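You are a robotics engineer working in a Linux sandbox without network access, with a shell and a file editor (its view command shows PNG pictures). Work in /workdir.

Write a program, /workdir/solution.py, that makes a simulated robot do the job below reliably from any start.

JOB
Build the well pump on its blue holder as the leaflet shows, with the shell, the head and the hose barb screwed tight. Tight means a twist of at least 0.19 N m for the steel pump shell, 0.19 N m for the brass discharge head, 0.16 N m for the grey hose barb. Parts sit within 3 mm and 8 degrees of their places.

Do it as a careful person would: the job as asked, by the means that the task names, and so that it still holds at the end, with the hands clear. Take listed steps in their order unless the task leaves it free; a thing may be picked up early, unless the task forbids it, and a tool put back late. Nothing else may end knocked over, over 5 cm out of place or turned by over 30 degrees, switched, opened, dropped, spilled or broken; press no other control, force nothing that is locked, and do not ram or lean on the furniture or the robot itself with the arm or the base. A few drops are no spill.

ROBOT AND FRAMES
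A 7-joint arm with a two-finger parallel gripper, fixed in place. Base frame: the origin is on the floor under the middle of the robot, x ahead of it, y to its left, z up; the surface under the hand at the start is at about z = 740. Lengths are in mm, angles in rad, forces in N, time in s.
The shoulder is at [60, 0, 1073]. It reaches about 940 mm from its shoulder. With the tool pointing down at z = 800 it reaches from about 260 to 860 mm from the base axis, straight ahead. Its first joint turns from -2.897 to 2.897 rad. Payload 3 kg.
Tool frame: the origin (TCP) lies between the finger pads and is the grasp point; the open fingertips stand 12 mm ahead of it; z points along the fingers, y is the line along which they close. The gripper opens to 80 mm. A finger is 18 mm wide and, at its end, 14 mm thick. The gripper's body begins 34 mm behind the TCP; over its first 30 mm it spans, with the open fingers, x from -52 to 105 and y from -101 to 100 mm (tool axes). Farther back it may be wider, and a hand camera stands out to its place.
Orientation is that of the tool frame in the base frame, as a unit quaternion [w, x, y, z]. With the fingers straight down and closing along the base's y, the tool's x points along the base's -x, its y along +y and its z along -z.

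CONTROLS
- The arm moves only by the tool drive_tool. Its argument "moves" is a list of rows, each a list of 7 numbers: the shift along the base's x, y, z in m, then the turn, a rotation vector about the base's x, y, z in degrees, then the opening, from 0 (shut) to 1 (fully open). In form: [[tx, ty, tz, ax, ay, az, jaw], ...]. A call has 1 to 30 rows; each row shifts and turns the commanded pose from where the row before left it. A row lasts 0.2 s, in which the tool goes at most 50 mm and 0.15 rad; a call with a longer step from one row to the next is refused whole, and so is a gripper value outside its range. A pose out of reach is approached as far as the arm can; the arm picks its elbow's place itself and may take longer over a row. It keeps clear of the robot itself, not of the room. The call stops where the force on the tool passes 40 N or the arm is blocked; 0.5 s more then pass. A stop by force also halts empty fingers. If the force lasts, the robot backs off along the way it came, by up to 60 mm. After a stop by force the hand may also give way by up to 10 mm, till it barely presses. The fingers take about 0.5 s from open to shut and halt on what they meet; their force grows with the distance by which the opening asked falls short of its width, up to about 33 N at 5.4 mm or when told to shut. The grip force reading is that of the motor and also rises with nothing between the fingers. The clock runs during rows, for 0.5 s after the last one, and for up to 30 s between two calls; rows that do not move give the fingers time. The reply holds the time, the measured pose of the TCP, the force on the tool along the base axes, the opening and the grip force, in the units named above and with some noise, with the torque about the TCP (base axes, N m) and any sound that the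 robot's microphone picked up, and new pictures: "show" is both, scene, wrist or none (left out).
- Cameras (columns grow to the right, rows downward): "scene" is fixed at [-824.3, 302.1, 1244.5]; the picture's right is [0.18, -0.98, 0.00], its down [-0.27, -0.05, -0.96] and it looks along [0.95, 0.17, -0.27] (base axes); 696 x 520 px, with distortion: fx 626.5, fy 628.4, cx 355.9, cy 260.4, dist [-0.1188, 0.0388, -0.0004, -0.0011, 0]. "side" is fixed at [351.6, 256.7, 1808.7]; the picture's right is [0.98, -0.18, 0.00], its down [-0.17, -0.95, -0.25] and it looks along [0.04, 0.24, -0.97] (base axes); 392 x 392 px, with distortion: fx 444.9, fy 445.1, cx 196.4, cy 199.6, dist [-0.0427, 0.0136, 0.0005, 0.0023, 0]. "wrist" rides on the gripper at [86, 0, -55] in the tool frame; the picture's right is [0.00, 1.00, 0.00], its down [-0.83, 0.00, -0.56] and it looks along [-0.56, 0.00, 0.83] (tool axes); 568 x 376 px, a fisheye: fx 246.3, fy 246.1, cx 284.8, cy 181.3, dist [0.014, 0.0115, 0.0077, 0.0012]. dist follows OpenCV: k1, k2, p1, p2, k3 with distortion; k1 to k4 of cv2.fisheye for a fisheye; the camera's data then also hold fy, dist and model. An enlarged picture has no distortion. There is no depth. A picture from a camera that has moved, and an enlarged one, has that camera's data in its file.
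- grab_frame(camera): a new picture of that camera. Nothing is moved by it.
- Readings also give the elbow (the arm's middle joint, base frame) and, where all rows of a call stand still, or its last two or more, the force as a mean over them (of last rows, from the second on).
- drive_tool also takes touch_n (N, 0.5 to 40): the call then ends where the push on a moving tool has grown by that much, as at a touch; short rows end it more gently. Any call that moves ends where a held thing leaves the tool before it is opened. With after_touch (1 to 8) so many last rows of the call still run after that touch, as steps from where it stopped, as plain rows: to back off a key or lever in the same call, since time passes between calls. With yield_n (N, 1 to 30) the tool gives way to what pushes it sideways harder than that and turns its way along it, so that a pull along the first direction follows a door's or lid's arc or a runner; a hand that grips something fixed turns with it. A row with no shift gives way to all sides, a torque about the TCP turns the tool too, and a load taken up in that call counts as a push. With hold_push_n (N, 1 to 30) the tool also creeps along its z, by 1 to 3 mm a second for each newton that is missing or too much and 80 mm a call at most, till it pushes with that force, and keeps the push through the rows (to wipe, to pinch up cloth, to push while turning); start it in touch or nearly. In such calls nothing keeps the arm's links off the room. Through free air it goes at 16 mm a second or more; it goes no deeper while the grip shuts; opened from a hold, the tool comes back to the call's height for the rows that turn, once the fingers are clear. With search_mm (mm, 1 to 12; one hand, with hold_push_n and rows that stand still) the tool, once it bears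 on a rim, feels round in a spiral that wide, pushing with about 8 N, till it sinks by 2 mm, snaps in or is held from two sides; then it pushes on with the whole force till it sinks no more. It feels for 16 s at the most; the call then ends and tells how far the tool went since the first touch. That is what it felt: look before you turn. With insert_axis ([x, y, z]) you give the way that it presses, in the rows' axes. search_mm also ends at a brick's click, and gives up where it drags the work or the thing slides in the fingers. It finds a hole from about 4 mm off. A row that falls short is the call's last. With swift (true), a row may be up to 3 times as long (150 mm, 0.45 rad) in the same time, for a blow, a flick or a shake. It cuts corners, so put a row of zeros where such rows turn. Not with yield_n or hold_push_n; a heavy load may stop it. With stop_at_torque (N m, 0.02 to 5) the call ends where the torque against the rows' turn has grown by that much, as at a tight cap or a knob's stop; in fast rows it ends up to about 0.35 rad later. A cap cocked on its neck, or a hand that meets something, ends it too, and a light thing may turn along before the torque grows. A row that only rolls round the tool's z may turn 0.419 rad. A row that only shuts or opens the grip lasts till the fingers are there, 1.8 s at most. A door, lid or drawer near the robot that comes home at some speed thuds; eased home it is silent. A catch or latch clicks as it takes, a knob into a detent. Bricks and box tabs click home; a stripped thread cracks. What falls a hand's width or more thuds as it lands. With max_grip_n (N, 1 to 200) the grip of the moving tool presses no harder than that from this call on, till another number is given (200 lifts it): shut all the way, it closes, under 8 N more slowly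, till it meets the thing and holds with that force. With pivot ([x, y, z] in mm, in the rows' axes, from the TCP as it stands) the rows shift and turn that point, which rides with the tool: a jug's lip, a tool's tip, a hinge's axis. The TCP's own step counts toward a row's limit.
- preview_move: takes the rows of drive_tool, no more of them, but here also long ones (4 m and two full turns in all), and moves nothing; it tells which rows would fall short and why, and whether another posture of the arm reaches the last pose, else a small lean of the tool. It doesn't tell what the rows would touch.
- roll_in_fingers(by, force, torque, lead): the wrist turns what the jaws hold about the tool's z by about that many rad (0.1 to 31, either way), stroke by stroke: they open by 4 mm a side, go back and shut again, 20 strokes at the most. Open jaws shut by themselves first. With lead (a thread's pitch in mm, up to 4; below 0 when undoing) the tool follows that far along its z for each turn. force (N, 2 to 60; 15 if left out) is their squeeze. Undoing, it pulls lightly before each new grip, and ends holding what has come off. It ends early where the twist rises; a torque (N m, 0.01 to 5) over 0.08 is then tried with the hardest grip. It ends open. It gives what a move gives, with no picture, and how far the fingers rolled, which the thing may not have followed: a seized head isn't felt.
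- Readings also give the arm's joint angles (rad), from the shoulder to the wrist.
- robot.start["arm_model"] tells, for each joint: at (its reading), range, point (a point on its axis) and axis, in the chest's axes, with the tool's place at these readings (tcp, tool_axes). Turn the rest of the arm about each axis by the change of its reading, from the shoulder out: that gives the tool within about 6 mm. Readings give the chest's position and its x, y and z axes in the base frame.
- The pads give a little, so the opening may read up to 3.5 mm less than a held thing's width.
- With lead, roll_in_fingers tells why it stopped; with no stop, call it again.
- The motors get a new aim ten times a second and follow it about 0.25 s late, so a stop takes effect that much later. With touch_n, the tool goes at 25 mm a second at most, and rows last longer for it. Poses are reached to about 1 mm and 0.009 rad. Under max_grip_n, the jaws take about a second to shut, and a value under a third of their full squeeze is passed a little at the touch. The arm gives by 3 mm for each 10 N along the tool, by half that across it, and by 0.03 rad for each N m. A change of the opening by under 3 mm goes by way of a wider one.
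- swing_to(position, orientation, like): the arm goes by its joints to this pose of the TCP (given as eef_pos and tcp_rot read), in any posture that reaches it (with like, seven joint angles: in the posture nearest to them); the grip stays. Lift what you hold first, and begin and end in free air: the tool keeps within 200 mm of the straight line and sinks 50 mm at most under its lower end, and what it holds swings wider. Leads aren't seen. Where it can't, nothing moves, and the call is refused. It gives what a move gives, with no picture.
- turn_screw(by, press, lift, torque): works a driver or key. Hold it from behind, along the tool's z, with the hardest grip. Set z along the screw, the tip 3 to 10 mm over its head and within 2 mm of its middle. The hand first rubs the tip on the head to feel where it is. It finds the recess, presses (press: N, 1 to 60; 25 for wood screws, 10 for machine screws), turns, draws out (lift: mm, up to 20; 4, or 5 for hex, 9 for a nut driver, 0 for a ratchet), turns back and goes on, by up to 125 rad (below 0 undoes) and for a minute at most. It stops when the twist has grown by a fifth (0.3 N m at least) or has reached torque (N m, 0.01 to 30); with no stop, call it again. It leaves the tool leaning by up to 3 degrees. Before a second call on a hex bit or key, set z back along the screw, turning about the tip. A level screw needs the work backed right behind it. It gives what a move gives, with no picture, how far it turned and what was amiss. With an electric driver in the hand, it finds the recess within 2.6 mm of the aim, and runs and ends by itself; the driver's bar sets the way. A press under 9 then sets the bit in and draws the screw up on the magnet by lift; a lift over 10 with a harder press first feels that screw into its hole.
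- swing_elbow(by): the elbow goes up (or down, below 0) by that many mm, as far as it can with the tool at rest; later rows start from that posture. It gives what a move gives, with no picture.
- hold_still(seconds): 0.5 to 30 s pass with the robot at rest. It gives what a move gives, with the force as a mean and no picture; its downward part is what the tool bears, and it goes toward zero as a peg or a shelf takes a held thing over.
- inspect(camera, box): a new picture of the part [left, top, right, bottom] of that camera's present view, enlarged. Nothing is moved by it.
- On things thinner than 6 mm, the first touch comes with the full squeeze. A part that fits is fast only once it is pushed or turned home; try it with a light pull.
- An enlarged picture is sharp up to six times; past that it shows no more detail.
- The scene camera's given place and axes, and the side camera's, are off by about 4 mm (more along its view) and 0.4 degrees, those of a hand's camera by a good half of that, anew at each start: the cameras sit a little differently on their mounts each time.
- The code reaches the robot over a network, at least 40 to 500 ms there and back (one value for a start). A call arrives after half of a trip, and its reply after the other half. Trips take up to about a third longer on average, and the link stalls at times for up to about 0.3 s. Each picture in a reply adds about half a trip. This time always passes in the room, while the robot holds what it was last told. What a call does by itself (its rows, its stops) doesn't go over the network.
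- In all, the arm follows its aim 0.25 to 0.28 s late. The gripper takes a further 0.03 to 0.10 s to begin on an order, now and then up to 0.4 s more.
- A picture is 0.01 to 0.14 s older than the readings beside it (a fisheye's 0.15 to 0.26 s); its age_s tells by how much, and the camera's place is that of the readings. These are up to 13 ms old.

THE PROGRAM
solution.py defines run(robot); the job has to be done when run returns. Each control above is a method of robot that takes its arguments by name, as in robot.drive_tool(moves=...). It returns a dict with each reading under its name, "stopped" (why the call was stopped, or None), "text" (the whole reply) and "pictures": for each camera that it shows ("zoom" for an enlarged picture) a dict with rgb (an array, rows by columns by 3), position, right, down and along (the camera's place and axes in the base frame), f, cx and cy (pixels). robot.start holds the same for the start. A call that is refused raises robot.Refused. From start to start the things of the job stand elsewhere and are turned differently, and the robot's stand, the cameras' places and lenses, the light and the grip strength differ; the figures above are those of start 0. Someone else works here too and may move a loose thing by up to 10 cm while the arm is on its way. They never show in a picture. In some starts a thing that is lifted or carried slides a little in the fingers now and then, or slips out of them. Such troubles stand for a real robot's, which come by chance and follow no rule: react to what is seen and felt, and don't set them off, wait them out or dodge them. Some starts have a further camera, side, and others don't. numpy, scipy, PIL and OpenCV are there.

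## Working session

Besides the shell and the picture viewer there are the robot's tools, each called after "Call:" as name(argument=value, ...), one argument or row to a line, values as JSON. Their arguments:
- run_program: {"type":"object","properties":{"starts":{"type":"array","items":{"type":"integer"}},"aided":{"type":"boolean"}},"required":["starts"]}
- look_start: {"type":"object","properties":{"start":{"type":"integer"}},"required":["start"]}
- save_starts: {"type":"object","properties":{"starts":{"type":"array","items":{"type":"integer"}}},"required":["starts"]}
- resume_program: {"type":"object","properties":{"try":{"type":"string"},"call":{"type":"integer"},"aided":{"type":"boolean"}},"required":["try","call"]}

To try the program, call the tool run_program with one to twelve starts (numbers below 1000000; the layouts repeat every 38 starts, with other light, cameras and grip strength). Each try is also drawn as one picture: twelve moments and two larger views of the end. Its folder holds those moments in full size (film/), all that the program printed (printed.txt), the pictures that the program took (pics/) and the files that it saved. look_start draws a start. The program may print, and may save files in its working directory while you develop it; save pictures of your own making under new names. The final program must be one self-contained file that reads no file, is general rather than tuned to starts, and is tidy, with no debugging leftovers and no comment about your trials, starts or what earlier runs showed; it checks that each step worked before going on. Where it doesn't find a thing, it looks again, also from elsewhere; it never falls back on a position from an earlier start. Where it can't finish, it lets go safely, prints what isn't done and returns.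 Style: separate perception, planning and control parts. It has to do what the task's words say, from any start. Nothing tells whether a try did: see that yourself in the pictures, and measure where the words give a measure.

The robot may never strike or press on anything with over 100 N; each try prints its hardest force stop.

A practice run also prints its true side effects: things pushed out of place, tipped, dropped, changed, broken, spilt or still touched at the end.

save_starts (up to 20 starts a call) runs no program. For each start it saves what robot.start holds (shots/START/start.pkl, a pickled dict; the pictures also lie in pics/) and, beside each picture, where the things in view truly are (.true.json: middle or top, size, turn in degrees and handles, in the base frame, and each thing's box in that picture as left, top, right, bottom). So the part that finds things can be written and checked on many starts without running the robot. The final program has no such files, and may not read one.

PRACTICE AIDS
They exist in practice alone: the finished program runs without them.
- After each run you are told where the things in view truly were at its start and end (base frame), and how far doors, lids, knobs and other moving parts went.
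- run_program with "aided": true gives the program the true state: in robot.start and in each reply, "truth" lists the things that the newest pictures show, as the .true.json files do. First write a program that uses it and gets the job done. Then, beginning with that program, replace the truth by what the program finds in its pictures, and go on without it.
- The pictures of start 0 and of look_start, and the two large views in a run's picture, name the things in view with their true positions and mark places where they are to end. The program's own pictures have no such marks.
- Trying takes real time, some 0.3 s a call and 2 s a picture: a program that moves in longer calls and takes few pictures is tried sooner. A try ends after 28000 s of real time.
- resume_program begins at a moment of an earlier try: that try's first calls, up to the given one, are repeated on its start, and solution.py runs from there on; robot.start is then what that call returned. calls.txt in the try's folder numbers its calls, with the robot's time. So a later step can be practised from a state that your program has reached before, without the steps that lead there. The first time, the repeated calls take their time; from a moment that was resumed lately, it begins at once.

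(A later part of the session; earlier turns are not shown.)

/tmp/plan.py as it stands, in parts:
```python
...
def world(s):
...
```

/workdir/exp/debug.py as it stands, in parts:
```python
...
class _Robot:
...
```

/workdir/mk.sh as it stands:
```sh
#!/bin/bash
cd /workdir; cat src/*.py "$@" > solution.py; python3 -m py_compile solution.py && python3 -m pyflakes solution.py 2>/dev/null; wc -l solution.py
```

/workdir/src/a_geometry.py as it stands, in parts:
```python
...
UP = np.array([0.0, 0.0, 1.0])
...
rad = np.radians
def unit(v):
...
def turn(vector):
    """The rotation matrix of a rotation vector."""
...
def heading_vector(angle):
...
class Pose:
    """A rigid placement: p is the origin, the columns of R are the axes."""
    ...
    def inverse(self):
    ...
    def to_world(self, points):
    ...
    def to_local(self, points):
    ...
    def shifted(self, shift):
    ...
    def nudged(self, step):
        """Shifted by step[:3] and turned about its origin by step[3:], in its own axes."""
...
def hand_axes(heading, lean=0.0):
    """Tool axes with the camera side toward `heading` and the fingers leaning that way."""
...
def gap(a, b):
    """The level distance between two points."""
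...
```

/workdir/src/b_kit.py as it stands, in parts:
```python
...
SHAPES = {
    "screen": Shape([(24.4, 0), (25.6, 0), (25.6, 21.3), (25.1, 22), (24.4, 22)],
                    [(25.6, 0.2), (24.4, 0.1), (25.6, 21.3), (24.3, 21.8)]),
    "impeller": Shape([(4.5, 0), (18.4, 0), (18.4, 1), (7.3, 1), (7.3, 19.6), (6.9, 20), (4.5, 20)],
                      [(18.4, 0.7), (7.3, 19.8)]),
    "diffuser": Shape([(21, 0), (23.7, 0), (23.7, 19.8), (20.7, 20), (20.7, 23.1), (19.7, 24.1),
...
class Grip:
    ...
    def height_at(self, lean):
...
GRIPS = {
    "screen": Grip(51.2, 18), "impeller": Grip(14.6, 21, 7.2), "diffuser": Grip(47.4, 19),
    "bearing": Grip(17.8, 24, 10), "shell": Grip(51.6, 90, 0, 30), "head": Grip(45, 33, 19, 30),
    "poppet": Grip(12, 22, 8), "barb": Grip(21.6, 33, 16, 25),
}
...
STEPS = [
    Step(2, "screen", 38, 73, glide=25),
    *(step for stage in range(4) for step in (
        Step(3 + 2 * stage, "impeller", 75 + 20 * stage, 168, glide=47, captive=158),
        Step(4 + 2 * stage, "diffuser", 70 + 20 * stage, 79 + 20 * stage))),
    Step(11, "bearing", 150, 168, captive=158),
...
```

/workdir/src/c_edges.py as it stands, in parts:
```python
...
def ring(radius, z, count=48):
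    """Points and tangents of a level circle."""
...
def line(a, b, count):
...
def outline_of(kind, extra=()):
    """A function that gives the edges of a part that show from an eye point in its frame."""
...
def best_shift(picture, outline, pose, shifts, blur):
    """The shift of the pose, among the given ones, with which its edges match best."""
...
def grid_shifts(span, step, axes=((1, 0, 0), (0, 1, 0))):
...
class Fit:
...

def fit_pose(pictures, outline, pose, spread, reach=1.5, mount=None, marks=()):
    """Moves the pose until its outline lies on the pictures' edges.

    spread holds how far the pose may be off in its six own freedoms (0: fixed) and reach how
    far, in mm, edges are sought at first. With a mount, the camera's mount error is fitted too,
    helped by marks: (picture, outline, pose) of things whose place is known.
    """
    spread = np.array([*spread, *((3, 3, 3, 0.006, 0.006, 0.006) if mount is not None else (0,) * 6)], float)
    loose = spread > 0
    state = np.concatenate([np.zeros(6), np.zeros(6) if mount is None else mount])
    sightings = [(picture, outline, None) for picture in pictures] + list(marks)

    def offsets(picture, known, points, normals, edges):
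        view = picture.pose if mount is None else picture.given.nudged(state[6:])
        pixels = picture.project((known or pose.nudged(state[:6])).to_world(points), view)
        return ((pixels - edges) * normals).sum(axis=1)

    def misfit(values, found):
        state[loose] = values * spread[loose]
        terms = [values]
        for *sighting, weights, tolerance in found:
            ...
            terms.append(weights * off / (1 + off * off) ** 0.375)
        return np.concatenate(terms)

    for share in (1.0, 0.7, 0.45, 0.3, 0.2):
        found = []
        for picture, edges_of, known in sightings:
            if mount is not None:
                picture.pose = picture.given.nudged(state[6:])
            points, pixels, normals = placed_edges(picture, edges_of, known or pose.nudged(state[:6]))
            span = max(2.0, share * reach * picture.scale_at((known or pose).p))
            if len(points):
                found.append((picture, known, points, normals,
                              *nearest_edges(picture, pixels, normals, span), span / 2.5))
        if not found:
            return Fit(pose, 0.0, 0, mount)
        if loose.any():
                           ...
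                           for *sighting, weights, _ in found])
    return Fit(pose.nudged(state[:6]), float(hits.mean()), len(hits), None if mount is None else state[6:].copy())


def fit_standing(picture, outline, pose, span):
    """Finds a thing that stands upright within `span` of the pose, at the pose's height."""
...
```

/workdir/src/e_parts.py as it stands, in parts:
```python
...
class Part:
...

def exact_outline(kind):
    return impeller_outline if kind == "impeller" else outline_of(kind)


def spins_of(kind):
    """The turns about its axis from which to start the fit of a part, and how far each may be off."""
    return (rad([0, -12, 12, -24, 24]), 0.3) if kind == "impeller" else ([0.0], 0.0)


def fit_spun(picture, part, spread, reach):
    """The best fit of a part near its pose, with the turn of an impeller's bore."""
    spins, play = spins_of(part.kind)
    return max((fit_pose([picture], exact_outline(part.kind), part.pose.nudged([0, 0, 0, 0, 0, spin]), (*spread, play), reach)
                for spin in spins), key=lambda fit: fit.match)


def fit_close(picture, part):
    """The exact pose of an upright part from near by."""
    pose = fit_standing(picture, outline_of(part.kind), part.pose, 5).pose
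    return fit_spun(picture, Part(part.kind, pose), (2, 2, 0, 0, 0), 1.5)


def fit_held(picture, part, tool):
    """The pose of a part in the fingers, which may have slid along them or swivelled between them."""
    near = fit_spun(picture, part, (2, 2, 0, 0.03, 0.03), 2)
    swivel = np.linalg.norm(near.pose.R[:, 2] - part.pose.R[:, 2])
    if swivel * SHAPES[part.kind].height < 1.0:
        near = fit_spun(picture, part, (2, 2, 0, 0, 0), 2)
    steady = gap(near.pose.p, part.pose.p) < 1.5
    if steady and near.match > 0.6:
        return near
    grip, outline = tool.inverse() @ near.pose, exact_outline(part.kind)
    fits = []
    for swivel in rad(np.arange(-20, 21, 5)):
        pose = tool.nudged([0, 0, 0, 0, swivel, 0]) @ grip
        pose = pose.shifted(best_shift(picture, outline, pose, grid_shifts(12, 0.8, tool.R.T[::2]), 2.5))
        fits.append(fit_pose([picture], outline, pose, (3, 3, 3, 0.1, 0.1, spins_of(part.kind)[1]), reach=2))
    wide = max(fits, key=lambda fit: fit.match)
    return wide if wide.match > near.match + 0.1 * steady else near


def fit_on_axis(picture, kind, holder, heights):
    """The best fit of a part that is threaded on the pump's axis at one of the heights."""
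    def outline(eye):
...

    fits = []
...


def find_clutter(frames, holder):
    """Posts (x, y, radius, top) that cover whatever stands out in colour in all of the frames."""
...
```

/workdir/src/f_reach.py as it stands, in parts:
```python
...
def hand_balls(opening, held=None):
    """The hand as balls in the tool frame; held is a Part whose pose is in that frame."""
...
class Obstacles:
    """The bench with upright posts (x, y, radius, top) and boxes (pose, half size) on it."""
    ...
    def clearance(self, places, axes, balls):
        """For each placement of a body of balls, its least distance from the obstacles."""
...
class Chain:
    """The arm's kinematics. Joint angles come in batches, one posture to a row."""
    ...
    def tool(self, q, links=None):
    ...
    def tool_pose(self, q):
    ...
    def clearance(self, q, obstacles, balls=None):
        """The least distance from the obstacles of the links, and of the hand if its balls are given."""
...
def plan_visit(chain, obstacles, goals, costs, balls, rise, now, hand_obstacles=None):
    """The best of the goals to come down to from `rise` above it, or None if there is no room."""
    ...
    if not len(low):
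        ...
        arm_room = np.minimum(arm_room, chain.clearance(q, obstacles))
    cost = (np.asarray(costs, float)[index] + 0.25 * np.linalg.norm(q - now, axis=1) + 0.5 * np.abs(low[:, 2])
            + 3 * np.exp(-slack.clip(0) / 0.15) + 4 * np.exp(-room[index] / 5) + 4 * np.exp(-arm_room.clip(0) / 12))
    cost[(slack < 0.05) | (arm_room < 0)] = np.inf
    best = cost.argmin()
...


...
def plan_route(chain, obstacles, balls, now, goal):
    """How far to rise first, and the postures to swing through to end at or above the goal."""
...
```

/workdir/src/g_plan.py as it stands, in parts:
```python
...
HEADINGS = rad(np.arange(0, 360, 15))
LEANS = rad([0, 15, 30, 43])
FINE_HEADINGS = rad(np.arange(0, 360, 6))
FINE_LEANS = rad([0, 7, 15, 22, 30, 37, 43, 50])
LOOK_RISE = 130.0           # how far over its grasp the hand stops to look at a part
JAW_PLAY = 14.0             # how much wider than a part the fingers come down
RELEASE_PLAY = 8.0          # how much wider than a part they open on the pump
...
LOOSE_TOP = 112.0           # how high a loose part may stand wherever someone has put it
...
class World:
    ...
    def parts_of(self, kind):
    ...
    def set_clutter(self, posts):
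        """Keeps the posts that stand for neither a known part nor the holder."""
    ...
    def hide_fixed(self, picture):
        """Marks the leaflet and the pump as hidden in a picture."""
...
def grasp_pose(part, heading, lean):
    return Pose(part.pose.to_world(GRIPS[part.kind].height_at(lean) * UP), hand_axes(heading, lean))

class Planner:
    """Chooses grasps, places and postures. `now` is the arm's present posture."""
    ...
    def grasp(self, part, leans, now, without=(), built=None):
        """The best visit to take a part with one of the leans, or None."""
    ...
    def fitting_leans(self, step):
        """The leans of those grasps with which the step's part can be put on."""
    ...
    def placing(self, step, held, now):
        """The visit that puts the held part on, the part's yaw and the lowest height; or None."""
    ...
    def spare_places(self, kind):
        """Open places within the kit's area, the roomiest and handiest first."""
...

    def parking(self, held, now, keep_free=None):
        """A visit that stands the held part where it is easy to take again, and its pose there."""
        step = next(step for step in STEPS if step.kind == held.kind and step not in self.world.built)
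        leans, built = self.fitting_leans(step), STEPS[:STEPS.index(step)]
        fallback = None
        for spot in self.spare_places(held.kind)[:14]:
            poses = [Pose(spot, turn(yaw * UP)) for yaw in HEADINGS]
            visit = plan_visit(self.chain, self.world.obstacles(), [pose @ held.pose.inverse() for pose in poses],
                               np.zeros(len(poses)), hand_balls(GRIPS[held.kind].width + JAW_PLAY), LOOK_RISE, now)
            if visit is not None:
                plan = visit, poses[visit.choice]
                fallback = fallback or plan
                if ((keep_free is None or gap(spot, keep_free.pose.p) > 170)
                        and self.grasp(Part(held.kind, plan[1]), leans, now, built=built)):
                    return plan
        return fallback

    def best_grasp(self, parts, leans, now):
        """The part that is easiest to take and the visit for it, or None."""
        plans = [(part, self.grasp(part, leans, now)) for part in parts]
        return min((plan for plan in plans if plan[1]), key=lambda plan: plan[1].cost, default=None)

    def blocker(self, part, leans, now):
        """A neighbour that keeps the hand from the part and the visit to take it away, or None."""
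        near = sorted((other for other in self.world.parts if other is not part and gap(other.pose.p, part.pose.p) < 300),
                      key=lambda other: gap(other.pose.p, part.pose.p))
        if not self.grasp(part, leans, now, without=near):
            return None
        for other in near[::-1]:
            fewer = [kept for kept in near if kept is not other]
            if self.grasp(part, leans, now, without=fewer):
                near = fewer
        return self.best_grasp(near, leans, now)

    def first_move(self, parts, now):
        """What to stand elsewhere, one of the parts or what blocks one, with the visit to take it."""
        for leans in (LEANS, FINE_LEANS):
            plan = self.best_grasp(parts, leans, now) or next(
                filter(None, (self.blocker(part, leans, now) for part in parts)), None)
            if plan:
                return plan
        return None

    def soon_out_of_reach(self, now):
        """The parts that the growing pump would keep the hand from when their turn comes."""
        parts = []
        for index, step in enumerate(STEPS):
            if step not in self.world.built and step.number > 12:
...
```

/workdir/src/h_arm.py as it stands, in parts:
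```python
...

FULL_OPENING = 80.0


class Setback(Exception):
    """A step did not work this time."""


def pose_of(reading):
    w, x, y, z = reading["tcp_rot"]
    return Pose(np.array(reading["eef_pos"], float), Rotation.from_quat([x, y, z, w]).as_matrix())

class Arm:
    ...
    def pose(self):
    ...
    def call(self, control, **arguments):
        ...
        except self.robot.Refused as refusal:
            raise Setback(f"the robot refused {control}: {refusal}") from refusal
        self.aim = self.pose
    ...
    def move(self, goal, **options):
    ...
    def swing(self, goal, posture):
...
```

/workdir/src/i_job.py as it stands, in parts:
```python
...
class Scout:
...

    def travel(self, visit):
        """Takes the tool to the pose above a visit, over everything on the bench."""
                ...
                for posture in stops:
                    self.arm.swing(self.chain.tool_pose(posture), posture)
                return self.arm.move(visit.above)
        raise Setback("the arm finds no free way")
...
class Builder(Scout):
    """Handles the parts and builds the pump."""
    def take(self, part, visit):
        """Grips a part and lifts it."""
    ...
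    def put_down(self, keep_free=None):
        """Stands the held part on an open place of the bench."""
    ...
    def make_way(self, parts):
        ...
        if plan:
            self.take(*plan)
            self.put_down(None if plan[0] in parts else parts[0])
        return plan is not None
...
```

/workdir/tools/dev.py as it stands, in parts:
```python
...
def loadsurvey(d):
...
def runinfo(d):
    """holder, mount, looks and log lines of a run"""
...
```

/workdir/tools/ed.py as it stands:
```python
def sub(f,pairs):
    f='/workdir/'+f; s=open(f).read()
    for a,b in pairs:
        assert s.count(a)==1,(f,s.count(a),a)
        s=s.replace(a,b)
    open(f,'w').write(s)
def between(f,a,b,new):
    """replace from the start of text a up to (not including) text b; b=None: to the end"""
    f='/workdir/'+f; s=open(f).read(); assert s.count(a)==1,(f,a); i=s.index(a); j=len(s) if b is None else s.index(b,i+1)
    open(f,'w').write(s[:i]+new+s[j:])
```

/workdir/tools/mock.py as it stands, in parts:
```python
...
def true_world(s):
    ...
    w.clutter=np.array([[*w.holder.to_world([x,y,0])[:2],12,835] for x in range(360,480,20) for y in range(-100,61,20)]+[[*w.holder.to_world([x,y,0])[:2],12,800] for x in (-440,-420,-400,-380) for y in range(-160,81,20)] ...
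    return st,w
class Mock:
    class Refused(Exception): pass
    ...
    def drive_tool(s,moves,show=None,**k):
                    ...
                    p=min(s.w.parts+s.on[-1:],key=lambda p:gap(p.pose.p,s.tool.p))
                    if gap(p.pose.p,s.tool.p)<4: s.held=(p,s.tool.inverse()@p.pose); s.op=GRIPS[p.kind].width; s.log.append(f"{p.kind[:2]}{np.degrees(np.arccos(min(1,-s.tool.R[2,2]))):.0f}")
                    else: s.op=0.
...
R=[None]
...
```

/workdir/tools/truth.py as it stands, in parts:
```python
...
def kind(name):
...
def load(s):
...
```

View /tmp/a.png

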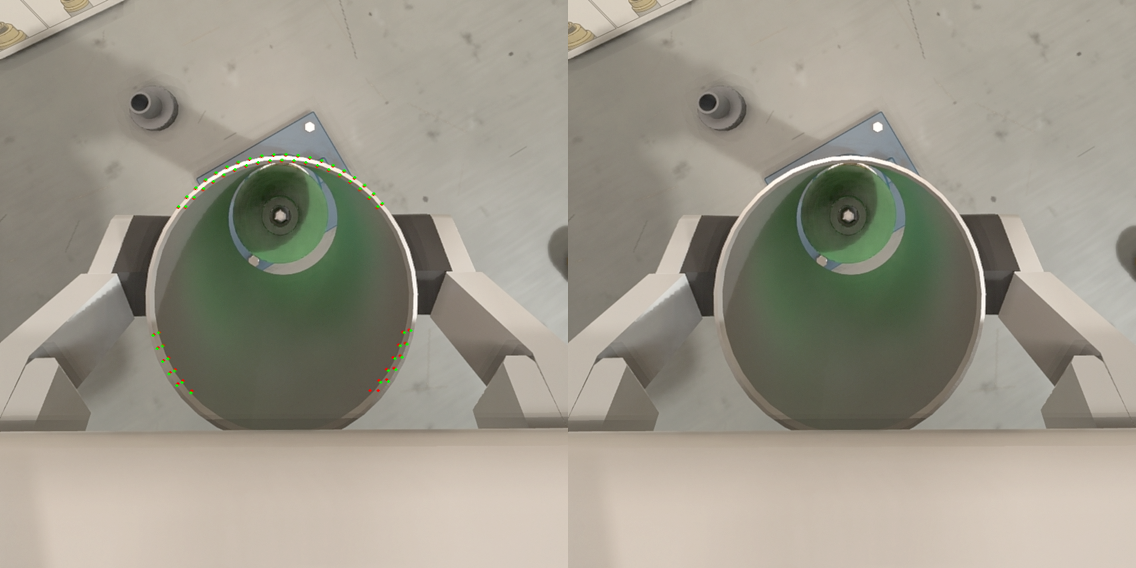

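```bash
cd /workdir; cat > exp/resume.py <<'E'


# ---------------- practice: rebuild the builder from a saved state ----------------
def revive(robot, folder, number):
    first = pickle.load(open(f'{folder}/state2.pkl', 'rb')); st = pickle.load(open(f'{folder}/state{number}.pkl', 'rb'))
    r = _Robot(robot); now = dict(robot.start)
    r.start = {**first['start'], **{k: v for k, v in now.items() if k != 'pictures'}}
    b = Builder(r); w = b.world
    w.holder, w.leaflet, w.clutter, w.kit_area = Pose(*st['holder']), Pose(*st['leaflet']), st['clutter'], st['kit']
    w.parts = [Part(k, Pose(p, R)) for k, p, R in st['parts']]; w.built = STEPS[:st['built']]; b.eye.mount = st['mount']; b.arm.jaw = st['jaw']
    return b
E
cat > /tmp/x.py <<'E'
def run(robot):
    b = revive(robot, '/workdir/runs/025_start24', 9); arm = b.arm; arm.jaw = 0
    part = b.world.parts_of('impeller')[0]; b.world.parts.remove(part)
    b.held = Part('impeller', Pose(np.array([-5.41, -0.08, 22.15]), arm.pose.R.T))
    print('now', arm.pose.p, arm.joints, arm.reading['elbow'], b.chain.low, b.chain.high)
    plan = b.plan.placing(STEPS[7], b.held, arm.joints)
    obstacles, balls = b.world.obstacles(floor=LOOSE_TOP), hand_balls(arm.opening, b.held)
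    rise, stops = plan_route(b.chain, obstacles, balls, arm.joints, plan[0].posture_above)
    print(rise, np.array(stops))
    arm.rise(rise); q0 = arm.joints; print(q0)
    for share in (1, .75, .5, .25, .1):
        q = q0 + share * (stops[0] - q0)
        try: arm.swing(b.chain.tool_pose(q), q); print(share, 'ok', arm.joints); break
        except Setback as e: print(share, b.chain.tool_pose(q).p, e)
    for q in stops:
        try: arm.swing(b.chain.tool_pose(q), q); print('ok', arm.joints)
        except Setback as e: print(b.chain.tool_pose(q).p, e)
E
./mk.sh exp/debug.py exp/resume.py /tmp/x.py
```

```text
1910 solution.py
```

Call:
resume_program(
  try="025_start24",
  call=282,
)

```text
start 24: the program ran to its end; ended at 405 s after 6 calls; force stops 0; side effects: wp impeller1 is still touched; picture: runs/026_start24/film.png
truly, at the start (base frame, mm): intake screen middle [677.0, -481.0, 751.0], turned 23.0 degrees; cream impeller middle [516.0, -285.0, 750.0], turned 156.0 degrees; black diffuser middle [626.0, -176.0, 752.0], turned 178.0 degrees; cream impeller middle [356.0, 100.0, 750.0], turned -3.0 degrees; black diffuser middle [616.0, 81.0, 752.0], turned -97.0 degrees; cream impeller middle [423.0, -197.0, 750.0], turned -42.0 degrees; black diffuser middle [541.0, 33.0, 752.0], turned 46.0 degrees; cream impeller middle [452.0, 20.0, 750.0], turned 179.0 degrees; black diffuser middle [456.0, -94.0, 752.0], turned -20.0 degrees; green top bearing middle [332.0, -486.0, 750.0], turned 149.0 degrees; orange check poppet middle [418.0, -308.0, 752.0], turned -56.0 degrees; steel pump shell middle [597.0, -306.0, 794.0], turned 46.0 degrees; brass discharge head middle [655.0, -37.0, 762.0], turned 125.0 degrees; grey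 hose barb middle [669.0, -391.0, 762.0], turned -108.0 degrees
truly, at the end (base frame, mm): intake screen middle [538.0, -165.0, 789.0], turned 58.0 degrees; cream impeller middle [538.0, -165.0, 865.0], turned 152.0 degrees; black diffuser middle [626.0, -176.0, 752.0], turned 178.0 degrees; cream impeller middle [538.0, -167.0, 925.0], turned -165.0 degrees; black diffuser middle [538.0, -165.0, 822.0], turned -122.0 degrees; cream impeller middle [538.0, -165.0, 825.0], turned -30.0 degrees; black diffuser middle [539.0, -165.0, 842.0], turned 31.0 degrees; cream impeller middle [538.0, -165.0, 845.0], turned 151.0 degrees; black diffuser middle [539.0, -165.0, 862.0], turned -20.0 degrees; green top bearing middle [332.0, -486.0, 750.0], turned 149.0 degrees; orange check poppet middle [418.0, -308.0, 752.0], turned -56.0 degrees; steel pump shell middle [597.0, -306.0, 794.0], turned 46.0 degrees; brass discharge head middle [655.0, -37.0, 762.0], turned 125.0 degrees; grey hose barb middle [669.0, -391.0, 762.0], turned -108.0 degrees; well pump leaflet middle [864.0, -169.0, 873.0], turned -89.0 degrees; long copper riser middle [574.0, -558.0, 782.0], turned -90.0 degrees
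now [355.5  98.5 891.6] [-0.12 -0.02  0.2   2.64 -2.64 -0.37 -1.16] [131.9, 8.9, 1392.4] [-2.86 -1.73 -2.86  0.1  -2.86 -0.58 -3.65] [2.86 1.73 2.86 3.04 2.86 3.12 2.08]
0 [[-0.16  0.03  0.07  2.5  -1.51  0.19 -1.23]
 [-0.21  0.08 -0.07  2.35 -0.38  0.75 -1.3 ]]
[-0.12 -0.02  0.21  2.64 -2.65 -0.36 -1.15]
1 [573.43  -0.9  944.22] the robot refused swing_to: it found no way there; nothing moved
0.75 [538.76  52.1  931.97] the robot refused swing_to: it found no way there; nothing moved
0.5 ok [-0.15  0.    0.14  2.57 -2.08 -0.09 -1.19]
ok [-0.18  0.03  0.09  2.49 -1.52  0.19 -1.22]
ok [-0.29  0.08  0.01  2.35 -0.39  0.75 -1.29]
```

```bash
cd /workdir; python3 - <<'E'
exec(open('/workdir/tools/ed.py').read())
sub('src/h_arm.py',[
('''    """A step did not work this time."""
''','''    """A step did not work this time."""


class Refusal(Setback):
    """The robot refused a call, and nothing moved."""
'''),
('raise Setback(f"the robot refused','raise Refusal(f"the robot refused')])
sub('src/i_job.py',[
('''    def travel(self, visit):''','''    def swing(self, posture, splits=3):
        """Swings the arm to a posture; what the robot refuses is done in halves, at last in a straight line."""
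        goal = self.chain.tool_pose(posture)
        try:
            self.arm.swing(goal, posture)
        except Refusal:
            if not splits:
                return self.arm.move(goal)
            self.swing((self.arm.joints + posture) / 2, splits - 1)
            self.swing(posture, splits - 1)

    def travel(self, visit):'''),
("self.arm.swing(self.chain.tool_pose(posture), posture)\n                return","self.swing(posture)\n                return")])
sub('src/f_reach.py',[
("0.5 * np.abs(low[:, 2])\n            + 3 * np.exp","0.5 * np.abs(low[:, 2])\n            + 1.5 * (0.3 - q[:, 5]).clip(0) + 3 * np.exp"),
(" + 4 * np.exp(-room[index] / 5) + 4 * np.exp(-arm_room","\n            + 4 * np.exp(-room[index] / 5) + 4 * np.exp(-arm_room")])
E
cat > /tmp/v.py <<'E'
exec(open('/workdir/tools/mock.py').read().split("R=[None]")[0])
st,T=truth.load(1); _,w=true_world(1); c=Chain(st); H=w.holder
print('holder',H.p,np.degrees(H.yaw),'shoulder local',H.to_local(c.shoulder).round())
for x in T: print(x['name'],H.to_local(x['centre']).round(),x['size'],x['foot_top_z'],round(x['yaw']-np.degrees(H.yaw)))
E
python3 /tmp/v.py; ls -d runs/*_start1
```

```text
holder [603.53535378 372.54502395 740.        ] -45.0 shoulder local [-121. -648.  333.]
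intake screen [325. 119.  11.] [53.0, 53.0, 22.0] [740.0, 762.0] 103
cream impeller [-232.  -88.   10.] [36.0, 36.0, 20.0] [740.0, 760.0] -118
black diffuser [ -81. -140.   12.] [47.0, 47.0, 24.0] [740.0, 764.0] 218
cream impeller [-111.   38.   10.] [36.0, 36.0, 20.0] [740.0, 760.0] 58
black diffuser [-241.  150.   12.] [47.0, 47.0, 24.0] [740.0, 764.0] 108
cream impeller [157.  64.  10.] [36.0, 36.0, 20.0] [740.0, 760.0] 47
black diffuser [-123.  132.   12.] [47.0, 47.0, 24.0] [740.0, 764.0] 99
cream impeller [-218.   76.   10.] [36.0, 36.0, 20.0] [740.0, 760.0] 53
black diffuser [-136.  -50.   12.] [47.0, 47.0, 24.0] [740.0, 764.0] 20
green top bearing [ 221. -166.   10.] [47.0, 47.0, 20.0] [740.0, 760.0] 71
orange check poppet [136. 151.  12.] [21.0, 21.0, 24.0] [740.0, 764.0] -19
steel pump shell [132. -55.  54.] [53.0, 53.0, 108.0] [740.0, 848.0] 31
brass discharge head [254. -17.  22.] [51.0, 51.0, 44.0] [740.0, 784.0] 36
grey hose barb [  18. -162.   22.] [39.0, 39.0, 45.0] [740.0, 785.0] 45
blue tape reel [-414. -137.    8.] [50.0, 50.0, 16.0] [740.0, 756.0] 0
runs/019_start1
```

```bash
cd /workdir; python3 -c "
from PIL import Image
a=Image.open('shots/1/pics/000_side.png').convert('RGB').crop((170,20,392,242)).resize((666,666),Image.LANCZOS); a.save('/tmp/a.png')"
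```

```text
(no output)
```

View /tmp/a.png

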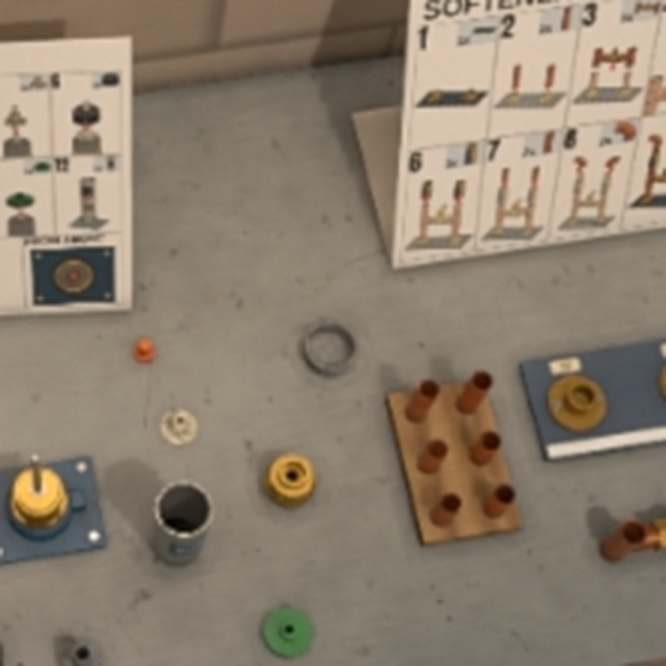

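```bash
cd /workdir; cat > /tmp/v.py <<'E'
exec(open('/workdir/tools/mock.py').read().split("R=[None]")[0])
st,w=true_world(1); c=Chain(st); H=w.holder; P=Planner(c,w); q=np.array(st['joint angles'])
Hs,pics,L=loadsurvey('/workdir/runs/019_start1'); print(list(pics))
frames=[p for k,p in pics.items() if p.model=='fisheye']
for f in frames: w.hide_fixed(f)
posts=find_clutter(frames,H); w.set_clutter(posts); cl=np.array(w.clutter); loc=H.to_local(np.c_[cl[:,:2],cl[:,3]]).round()
G={}
for x,y,z in loc: G[x,y]=z
for y in range(140,-161,-20): print(f'{y:5}',' '.join(f'{G.get((x,y),0):3.0f}' for x in range(320,541,20)))
real=list(w.clutter); pickle.dump(real,open('/tmp/cl1.pkl','wb'))
true=[[*H.to_world([x,y,0])[:2],12,824] for x,y in ((393,36),(438,40),(396,-15),(441,-11))]
scr=w.parts_of('screen')[0]; others=[p for p in w.parts if p is not scr]
for name,cl in (('none',[]),('true',true),('seen',real)):
  w.clutter=cl
  for lab,short,side,op,up in (('plain',0,0,65,0),('short',7,0,65,0),('short+up',7,0,65,5),('wall',0,25,18,0),('wall short',5,25,18,5),('wall-',0,-25,18,0)):
    goals=[];opt=[]
    for lean in rad(np.arange(30,62,4)):
        for h in rad(np.arange(-20,70,4)):
            g=grasp_pose(scr,h,lean); g=g.shifted(-short*heading_vector(h)+side*heading_vector(h+np.pi/2)+up*UP); goals.append(g); opt.append((round(np.degrees(h)),round(np.degrees(lean))))
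    out=[]
    for wo in ([],others):
      for rise in (130,50):
        v=plan_visit(c,w.obstacles(wo),goals,np.zeros(len(goals)),hand_balls(op),rise,q,w.obstacles([scr,*wo]))
        out.append(v and (opt[v.choice],round(v.cost,1)))
    print(name,lab,out)
E
python3 /tmp/v.py
```

```text
['holder', 'frame0', 'tile000', 'tile001', 'tile010', 'tile011', 'tile020', 'tile021', 'frame1', 'tile100', 'tile101', 'tile110', 'tile111', 'frame2', 'tile210', 'tile211', 'tile220', 'tile221', 'cal250', 'cal300', 'cal60', 'cal110', 'tip']
  140   0   0   0   0   0   0   0   0   0   0   0   0
  120   0   0   0   0   0   0   0   0   0   0   0   0
  100   0   0   0   0   0   0   0   0   0   0   0   0
   80   0   0   0   0   0   0   0   0   0   0   0   0
   60   0   0   0  45  45  45  45  35  15   0  25  25
   40   0   0   0 115 125 125 105  75  45   0  75  75
   20   0   0   0 115 125 125 105  75  45   0 105 105
    0   0   0   0 115 115  85  65  45  25   0 105 105
  -20   0   0   0 105 105  85  65  55  25   0  65  65
  -40   0   0   0  75  75  65  65  55  25   0   0   0
  -60   0   0   0 105 105  85  75  45  15   0   0   0
  -80   0   0   0 105 105  85  75  45  25   0   0   0
 -100   0   0   0  45  45  45  45  35  25   0   0   0
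 -120   0   0   0   0   0   0   0   0   0   0   0  85
 -140   0   0   0   0   0   0   0   0   0   0   0  85
 -160   0   0   0   0   0   0   0   0   0   0   0   0
none plain [None, None, ((12, 46), 2.7), ((12, 46), 2.8)]
none short [((44, 50), 3.0), ((44, 50), 3.1), ((32, 50), 2.0), ((36, 50), 2.1)]
none short+up [((44, 50), 2.5), ((44, 50), 2.6), ((36, 50), 1.8), ((36, 50), 1.9)]
none wall [((52, 50), 2.3), ((52, 50), 2.3), ((48, 54), 1.6), ((48, 54), 1.6)]
none wall short [((52, 46), 1.7), ((52, 46), 1.7), ((48, 58), 1.3), ((48, 58), 1.3)]
none wall- [((-8, 54), 4.9), ((-8, 54), 5.0), ((-16, 54), 1.9), ((-16, 54), 1.9)]
true plain [None, None, ((-12, 54), 3.5), ((-12, 54), 3.5)]
true short [((0, 54), 6.7), ((0, 54), 6.8), ((-12, 50), 2.2), ((-12, 50), 2.3)]
true short+up [((0, 54), 5.8), ((0, 54), 5.9), ((-12, 50), 2.1), ((-12, 50), 2.2)]
true wall [None, None, ((16, 46), 3.4), ((16, 46), 3.5)]
true wall short [None, None, ((12, 42), 2.6), ((12, 42), 2.7)]
true wall- [((-8, 54), 5.0), ((-8, 54), 5.0), ((-20, 54), 1.9), ((-20, 54), 1.9)]
seen plain [None, None, ((-12, 54), 4.4), ((-12, 54), 4.4)]
seen short [None, None, ((-16, 54), 2.4), ((-16, 54), 2.5)]
seen short+up [None, None, ((-16, 54), 2.3), ((-16, 54), 2.3)]
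seen wall [None, None, None, None]
seen wall short [None, None, ((0, 50), 3.7), ((0, 50), 3.7)]
seen wall- [None, None, ((-20, 54), 2.5), ((-20, 54), 2.5)]
```

```bash
cd /workdir; python3 - <<'E'
exec(open('/workdir/tools/ed.py').read())
sub('src/g_plan.py',[
("FINE_LEANS = rad([0, 7, 15, 22, 30, 37, 43, 50])","FINE_LEANS = rad([0, 7, 15, 22, 30, 37, 43, 48, 53, 57])"),
('''    return Pose(part.pose.to_world(GRIPS[part.kind].height_at(lean) * UP), hand_axes(heading, lean))''',
'''    """The tool pose to take a part; a hand that reaches far out takes it nearer the fingertips."""
    short = 5.0 * (lean > rad(45)) * heading_vector(heading)
    return Pose(part.pose.to_world(GRIPS[part.kind].height_at(lean) * UP) - short, hand_axes(heading, lean))''')])
sub('src/c_edges.py',[
("def fit_pose(pictures, outline, pose, spread, reach=1.5, mount=None, marks=()):","def fit_pose(pictures, outline, pose, spread, reach=1.5, mount=None, marks=(), axes=None):"),
('''    spread holds how far the pose may be off in its six own freedoms (0: fixed) and reach how
    far, in mm, edges are sought at first. With a mount, the camera's mount error is fitted too,
    helped by marks: (picture, outline, pose) of things whose place is known.
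''','''    spread holds how far the pose may be off along and about its axes, or the given ones (0: fixed),
    and reach how far, in mm, edges are sought at first. With a mount, the camera's mount error is
    fitted too, helped by marks: (picture, outline, pose) of things whose place is known.
'''),
('''    def offsets(picture, known''','''    own_axes = np.eye(3) if axes is None else axes.T @ pose.R

    def moved():
        return pose.nudged((state[:6].reshape(2, 3) @ own_axes).ravel())

    def offsets(picture, known'''),
("sightings = [(picture, outline, None) for picture in pictures] + list(marks)\n\n","sightings = [(picture, outline, None) for picture in pictures] + list(marks)\n"),
("(known or pose.nudged(state[:6])).to_world","(known or moved()).to_world"),
("edges_of, known or pose.nudged(state[:6]))","edges_of, known or moved())"),
("return Fit(pose.nudged(state[:6]), ","return Fit(moved(), ")])
between('src/e_parts.py','def exact_outline','def fit_on_axis','''def exact_outline(kind):
    if kind == "impeller":
        return impeller_outline
    return outline_of(kind, [ring(*SHAPES[kind].section[0], 64)] if kind == "shell" else [])


def spins_of(kind):
    """The turns about its axis from which to start the fit of a part, and how far each may be off."""
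    return (rad([0, -12, 12, -24, 24]), 0.3) if kind == "impeller" else ([0.0], 0.0)


def fit_spun(picture, part, spread, reach, axes=None):
    """The best fit of a part near its pose, with the turn of an impeller's bore."""
    spins, play = spins_of(part.kind)
    return max((fit_pose([picture], exact_outline(part.kind), part.pose.nudged([0, 0, 0, 0, 0, spin]),
                         (*spread, play), reach, axes=axes) for spin in spins), key=lambda fit: fit.match)


def fit_close(picture, part):
    """The exact pose of an upright part from near by."""
    pose = fit_standing(picture, outline_of(part.kind), part.pose, 5).pose
    return fit_spun(picture, Part(part.kind, pose), (2, 2, 0, 0, 0), 1.5)


def fit_held(picture, part, tool):
    """The pose of a part in the fingers, which may have slid along them or swivelled between them."""
    def pad_axes(pose):
        along = unit(np.cross(tool.R[:, 1], pose.R[:, 2]))
        return np.c_[along, np.cross(pose.R[:, 2], along), pose.R[:, 2]]

    near = fit_spun(picture, part, (2, 0.7, 0, 0, 0.03), 2, pad_axes(part.pose))
    swivel = np.linalg.norm(near.pose.R[:, 2] - part.pose.R[:, 2])
    if swivel * SHAPES[part.kind].height < 1.0:
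        near = fit_spun(picture, part, (2, 0.7, 0, 0, 0), 2, pad_axes(part.pose))
    steady = gap(near.pose.p, part.pose.p) < 1.5
    if steady and near.match > 0.6:
        return near
    grip, outline = tool.inverse() @ near.pose, exact_outline(part.kind)
    fits = []
    for swivel in rad(np.arange(-20, 21, 5)):
        pose = tool.nudged([0, 0, 0, 0, swivel, 0]) @ grip
        pose = pose.shifted(best_shift(picture, outline, pose, grid_shifts(12, 0.8, tool.R.T[::2]), 2.5))
        fits.append(fit_pose([picture], outline, pose, (3, 0.5, 3, 0, 0.1, spins_of(part.kind)[1]), 2, axes=pad_axes(pose)))
    wide = max(fits, key=lambda fit: fit.match)
    return wide if wide.match > near.match + 0.1 * steady else near


''')
sub('tools/mock.py',[("    return st,w\n","    if s==1: w.clutter=np.array(pickle.load(open('/workdir/tools/cl1.pkl','rb')))\n    return st,w\n")])
E
cp /tmp/cl1.pkl tools/; OMP_NUM_THREADS=1 python3 tools/mock.py 1 15 24 | cut -c1-300 &
cat > /tmp/inh.py <<'E'
exec(open('/workdir/tools/dev.py').read())
np.set_printoptions(precision=2,suppress=True)
for d in sys.argv[1:]:
    H,log,pic=runinfo(d); held=None; rows=[]
    for n,l in log:
        w=l.split()
        if w[0]=='take': kind=w[1]; lean=l.split('lean')[1].split()[0]
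        if w[0]=='taken': held=np.array([float(x) for x in l.split('[')[1].strip(']').split()])
        if w[0]=='inhand' and held is not None:
            if kind!='impeller':
                p=pic(n); part=Part(kind,Pose(p.tool.to_world(held),np.eye(3))); f=fit_held(p,part,p.tool)
                old=[float(x) for x in re.findall(r'-?\d+\.\d*',l)]
                e=p.tool.R.T@(f.pose.p-part.pose.p)
                if np.abs(e-old[1:4]).max()>.4 or np.abs(e).max()>1.2: print(d[-7:],n,kind,lean,'old',old[0],np.array(old[1:4]),'new',round(f.match,2),e,round(np.degrees(f.pose.tilt),1))
            held=None
E
OMP_NUM_THREADS=1 python3 /tmp/inh.py runs/025_start{3,7,15,19,24,31}; wait
```

```text
_start3 54 screen 43 old 0.63 [ 1.73 -0.01 -0.33] new 0.64 [ 1.73 -0.   -0.33] 0.1
_start3 356 shell 0 old 0.74 [1.32 0.69 0.  ] new 0.63 [1.39 0.18 0.01] 0.8
_start7 54 screen 43 old 0.7 [ 1.43 -0.33 -1.87] new 0.71 [ 0.43 -0.31 -1.14] 1.3
_start7 358 shell 0 old 0.69 [ 1.51 -0.26 -1.68] new 0.65 [ 1.52 -0.09 -1.73] 0.5
start15 54 screen 43 old 0.67 [ 0.15 -0.06 -0.95] new 0.58 [-0.13 -0.03 -0.12] 0.0
start15 369 bearing 43 old 0.75 [-1.13 -0.08  0.61] new 0.62 [0.11 0.21 0.1 ] 0.0
start19 76 screen 43 old 0.74 [ 1.62 -0.03 -0.87] new 0.73 [ 1.61 -0.   -0.87] 1.8
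start19 407 shell 15 old 0.67 [ 1.42 -0.37 -0.26] new 0.64 [ 1.5   0.02 -0.25] 0.4
start24 75 screen 43 old 0.72 [ 1.08 -0.04 -1.64] new 0.73 [ 1.08 -0.02 -1.63] 1.4
start24 140 diffuser 43 old 0.74 [ 0.83 -0.04 -0.41] new 0.72 [ 0.37  0.09 -0.39] 0.8
start31 78 screen 43 old 0.72 [ 2.03  0.   -0.8 ] new 0.72 [ 2.06 -0.01 -0.81] 0.4
start31 358 shell 43 old 0.76 [-1.04  5.03  0.73] new 0.67 [-0.07 -0.15 -0.06] 0.0
start31 493 shell 0 old 0.69 [ 1.4  -0.05 -0.85] new 0.68 [ 1.42 -0.26 -0.78] 0.5
1 43s 129 FAIL PARK [Setback: the fingers closed to 0.0 mm on the screen.] [Not done: step 2 (screen), step 3 (impeller), step 4 (diffuser), step ]
15 21s 333 OK sc43 di43 di43 di43 im30 PARK PARK PARK be43 
24 21s 303 OK PARK sc43 di43 di43 im15 di43 im15 di15 
```

```bash
cd /workdir; sed -i 's/if gap(p.pose.p,s.tool.p)<4:/if gap(p.pose.p,s.tool.p)<7:/' tools/mock.py; export OMP_NUM_THREADS=1; (python3 tools/mock.py 1; python3 tools/mock.py -m 1 $(seq 0 2 37)) > /tmp/m0.txt 2>&1 &  python3 tools/mock.py -m 1 $(seq 1 2 37) > /tmp/m1.txt 2>&1; wait; cat /tmp/m0.txt /tmp/m1.txt | sort -n | grep -E "PARK|FAIL|Setb|Err|SHORT" | sed 's/di43 //g; s/im15 //g' | cut -c1-250
```

```text
1 38s 319 OK PARK sc57 PARK sc43 di15 po43 
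1 39s 318 OK PARK sc57 PARK sc43 di15 po43 
7 18s 306 OK sc43 im43 PARK he30 ba30 
15 22s 317 OK sc43 im30 PARK PARK be43 
16 20s 304 OK sc43 PARK be30 po30 
19 22s 303 OK PARK sc43 sh15 
20 20s 302 OK sc43 im30 PARK ba30 
24 20s 302 OK PARK sc43 
27 141s 606 FAIL PARK PARK PARK PARK PARK PARK [Setback: the hand cannot get at the screen.] PARK PARK PARK PARK PARK PARK PARK PARK PARK PARK PARK PARK PARK PARK PARK PARK PARK PARK PARK PARK PARK PARK PARK PARK PARK PARK PARK PARK PARK PARK [Not do
31 20s 303 OK po7 PARK sc43 sh15 ba15 
32 21s 303 OK sc43 im30 PARK be30 
```

```bash
cd /workdir; cat > tools/mock_extra.py <<'E'
_pd=Builder.put_down
def _p(s,*a):
    k=s.held.kind; _pd(s,*a); sys.stdout.write(f'park {k} {s.world.holder.to_local(s.world.parts[-1].pose.p).round()}\n'); R[0].k=getattr(R[0],'k',0)+1
    if R[0].k>3:
        sys.stdout.write(' '.join(f'{p.kind[:3]}{s.world.holder.to_local(p.pose.p)[:2].round().astype(int)}' for p in s.world.parts)+f' sh {s.world.holder.to_local(s.chain.shoulder).round()}\n'); sys.exit()
Builder.put_down=_p
E
OMP_NUM_THREADS=1 python3 tools/mock.py -m 1 27; rm tools/mock_extra.py
```

```text
park shell [  80. -120.    0.]
park shell [  80. -120.    0.]
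park shell [  80. -120.    0.]
park shell [  80. -120.    0.]
scr[257   3] imp[-112 -180] dif[-181  -17] imp[-256  -68] dif[-180 -109] imp[ 165 -172] dif[-33 -87] imp[-104   73] dif[-171  119] bea[ 335 -150] pop[ -56 -149] hea[230  61] bar[   0 -179] she[  80 -120] sh [-300. -641.  333.]
```

```bash
cd /workdir; python3 - <<'E'
exec(open('/workdir/tools/ed.py').read())
between('src/g_plan.py','    def parking(','    def best_grasp','''    def parking(self, held, now, keep_free=None):
        """A visit that stands the held part where it is easy to take again, and its pose there.

        keep_free is a visit that the part must not be in the way of.
        """
        step = next(step for step in STEPS if step.kind == held.kind and step not in self.world.built)
        leans, built, shape = self.fitting_leans(step), STEPS[:STEPS.index(step)], SHAPES[held.kind]

        def in_the_way(spot):
            post = Obstacles([[*spot[:2], shape.radius + 20, spot[2] + shape.height + 10]], [])
            postures = np.linspace(keep_free.posture, keep_free.posture_above, 5)
            return self.chain.clearance(postures, post, hand_balls(FULL_OPENING)).min() < 0

        spots, fallback = self.spare_places(held.kind), None
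        for spot in (sorted(spots, key=in_the_way) if keep_free else spots)[:14]:
            poses = [Pose(spot, turn(yaw * UP)) for yaw in HEADINGS]
            visit = plan_visit(self.chain, self.world.obstacles(), [pose @ held.pose.inverse() for pose in poses],
                               np.zeros(len(poses)), hand_balls(GRIPS[held.kind].width + JAW_PLAY), LOOK_RISE, now)
            if visit is not None:
                plan = visit, poses[visit.choice]
                fallback = fallback or plan
                if self.grasp(Part(held.kind, plan[1]), leans, now, built=built):
                    return plan
        return fallback

''')
between('src/g_plan.py','    def blocker(','    def soon_out','''    def blocker(self, part, leans, now):
        """A neighbour that keeps the hand from the part, the visit to take it, and the visit that this frees."""
        near = sorted((other for other in self.world.parts if other is not part and gap(other.pose.p, part.pose.p) < 400),
                      key=lambda other: gap(other.pose.p, part.pose.p))
        freed = self.grasp(part, leans, now, without=near)
        if not freed:
            return None
        for other in near[::-1]:
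            fewer = [kept for kept in near if kept is not other]
            visit = self.grasp(part, leans, now, without=fewer)
            if visit:
                near, freed = fewer, visit
        plan = self.best_grasp(near, leans, now)
        return plan and (*plan, freed)

    def first_move(self, parts, now):
        """What to stand elsewhere, one of the parts or what blocks one; told as by `blocker`, or None."""
        for leans in (LEANS, FINE_LEANS):
            plan = self.best_grasp(parts, leans, now)
            plan = (*plan, None) if plan else next(filter(None, (self.blocker(part, leans, now) for part in parts)), None)
            if plan:
                return plan
        return None

''')
sub('src/i_job.py',[('''            self.take(*plan)
            self.put_down(None if plan[0] in parts else parts[0])''','''            part, visit, freed = plan
            self.take(part, visit)
            self.put_down(freed)''')])
sub('src/h_arm.py',[("FULL_OPENING = 80.0\n\n\n","")])
sub('src/g_plan.py',[("JAW_PLAY = 14.0 ","FULL_OPENING = 80.0\nJAW_PLAY = 14.0 ")])
E
sed -n 1,12p src/h_arm.py; export OMP_NUM_THREADS=1; (python3 tools/mock.py -m 1 27 1; python3 tools/mock.py 31 15 19;  python3 tools/mock.py -m 2 $(seq 0 2 37)) > /tmp/m0.txt 2>&1 &  python3 tools/mock.py -m 2 $(seq 1 2 37) > /tmp/m1.txt 2>&1; wait; cat /tmp/m0.txt /tmp/m1.txt | sort -n | grep -E "PARK|FAIL|Setb|Err|SHORT" | sed 's/di43 //g; s/im15 //g' | cut -c1-200
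```

```text
# =============================================================================
# Control
# =============================================================================

class Setback(Exception):
    """A step did not work this time."""


class Refusal(Setback):
    """The robot refused a call, and nothing moved."""
1 33s 319 OK PARK sc48 PARK sc43 po43 
1 34s 319 OK PARK sc48 PARK sc43 di15 po43 
7 18s 307 OK sc43 im43 PARK he30 ba30 
15 26s 333 OK sc43 PARK im43 PARK PARK be43 
15 27s 333 OK sc43 im30 PARK PARK PARK be43 
16 15s 304 OK sc43 PARK be30 po30 
19 17s 304 OK PARK sc43 sh15 ba15 
19 23s 305 OK PARK sc43 sh15 ba15 
20 14s 302 OK sc43 im43 PARK ba30 
24 21s 303 OK PARK sc43 di15 
27 21s 321 OK PARK he43 PARK sc43 di15 be30 
31 15s 303 OK po7 PARK sc43 be15 sh15 ba15 
31 19s 303 OK po7 PARK sc43 be15 sh15 ba15 
```

```bash
cd /workdir; ./mk.sh exp/debug.py; cp solution.py /tmp/sol_027.py
```

```text
1920 solution.py
```

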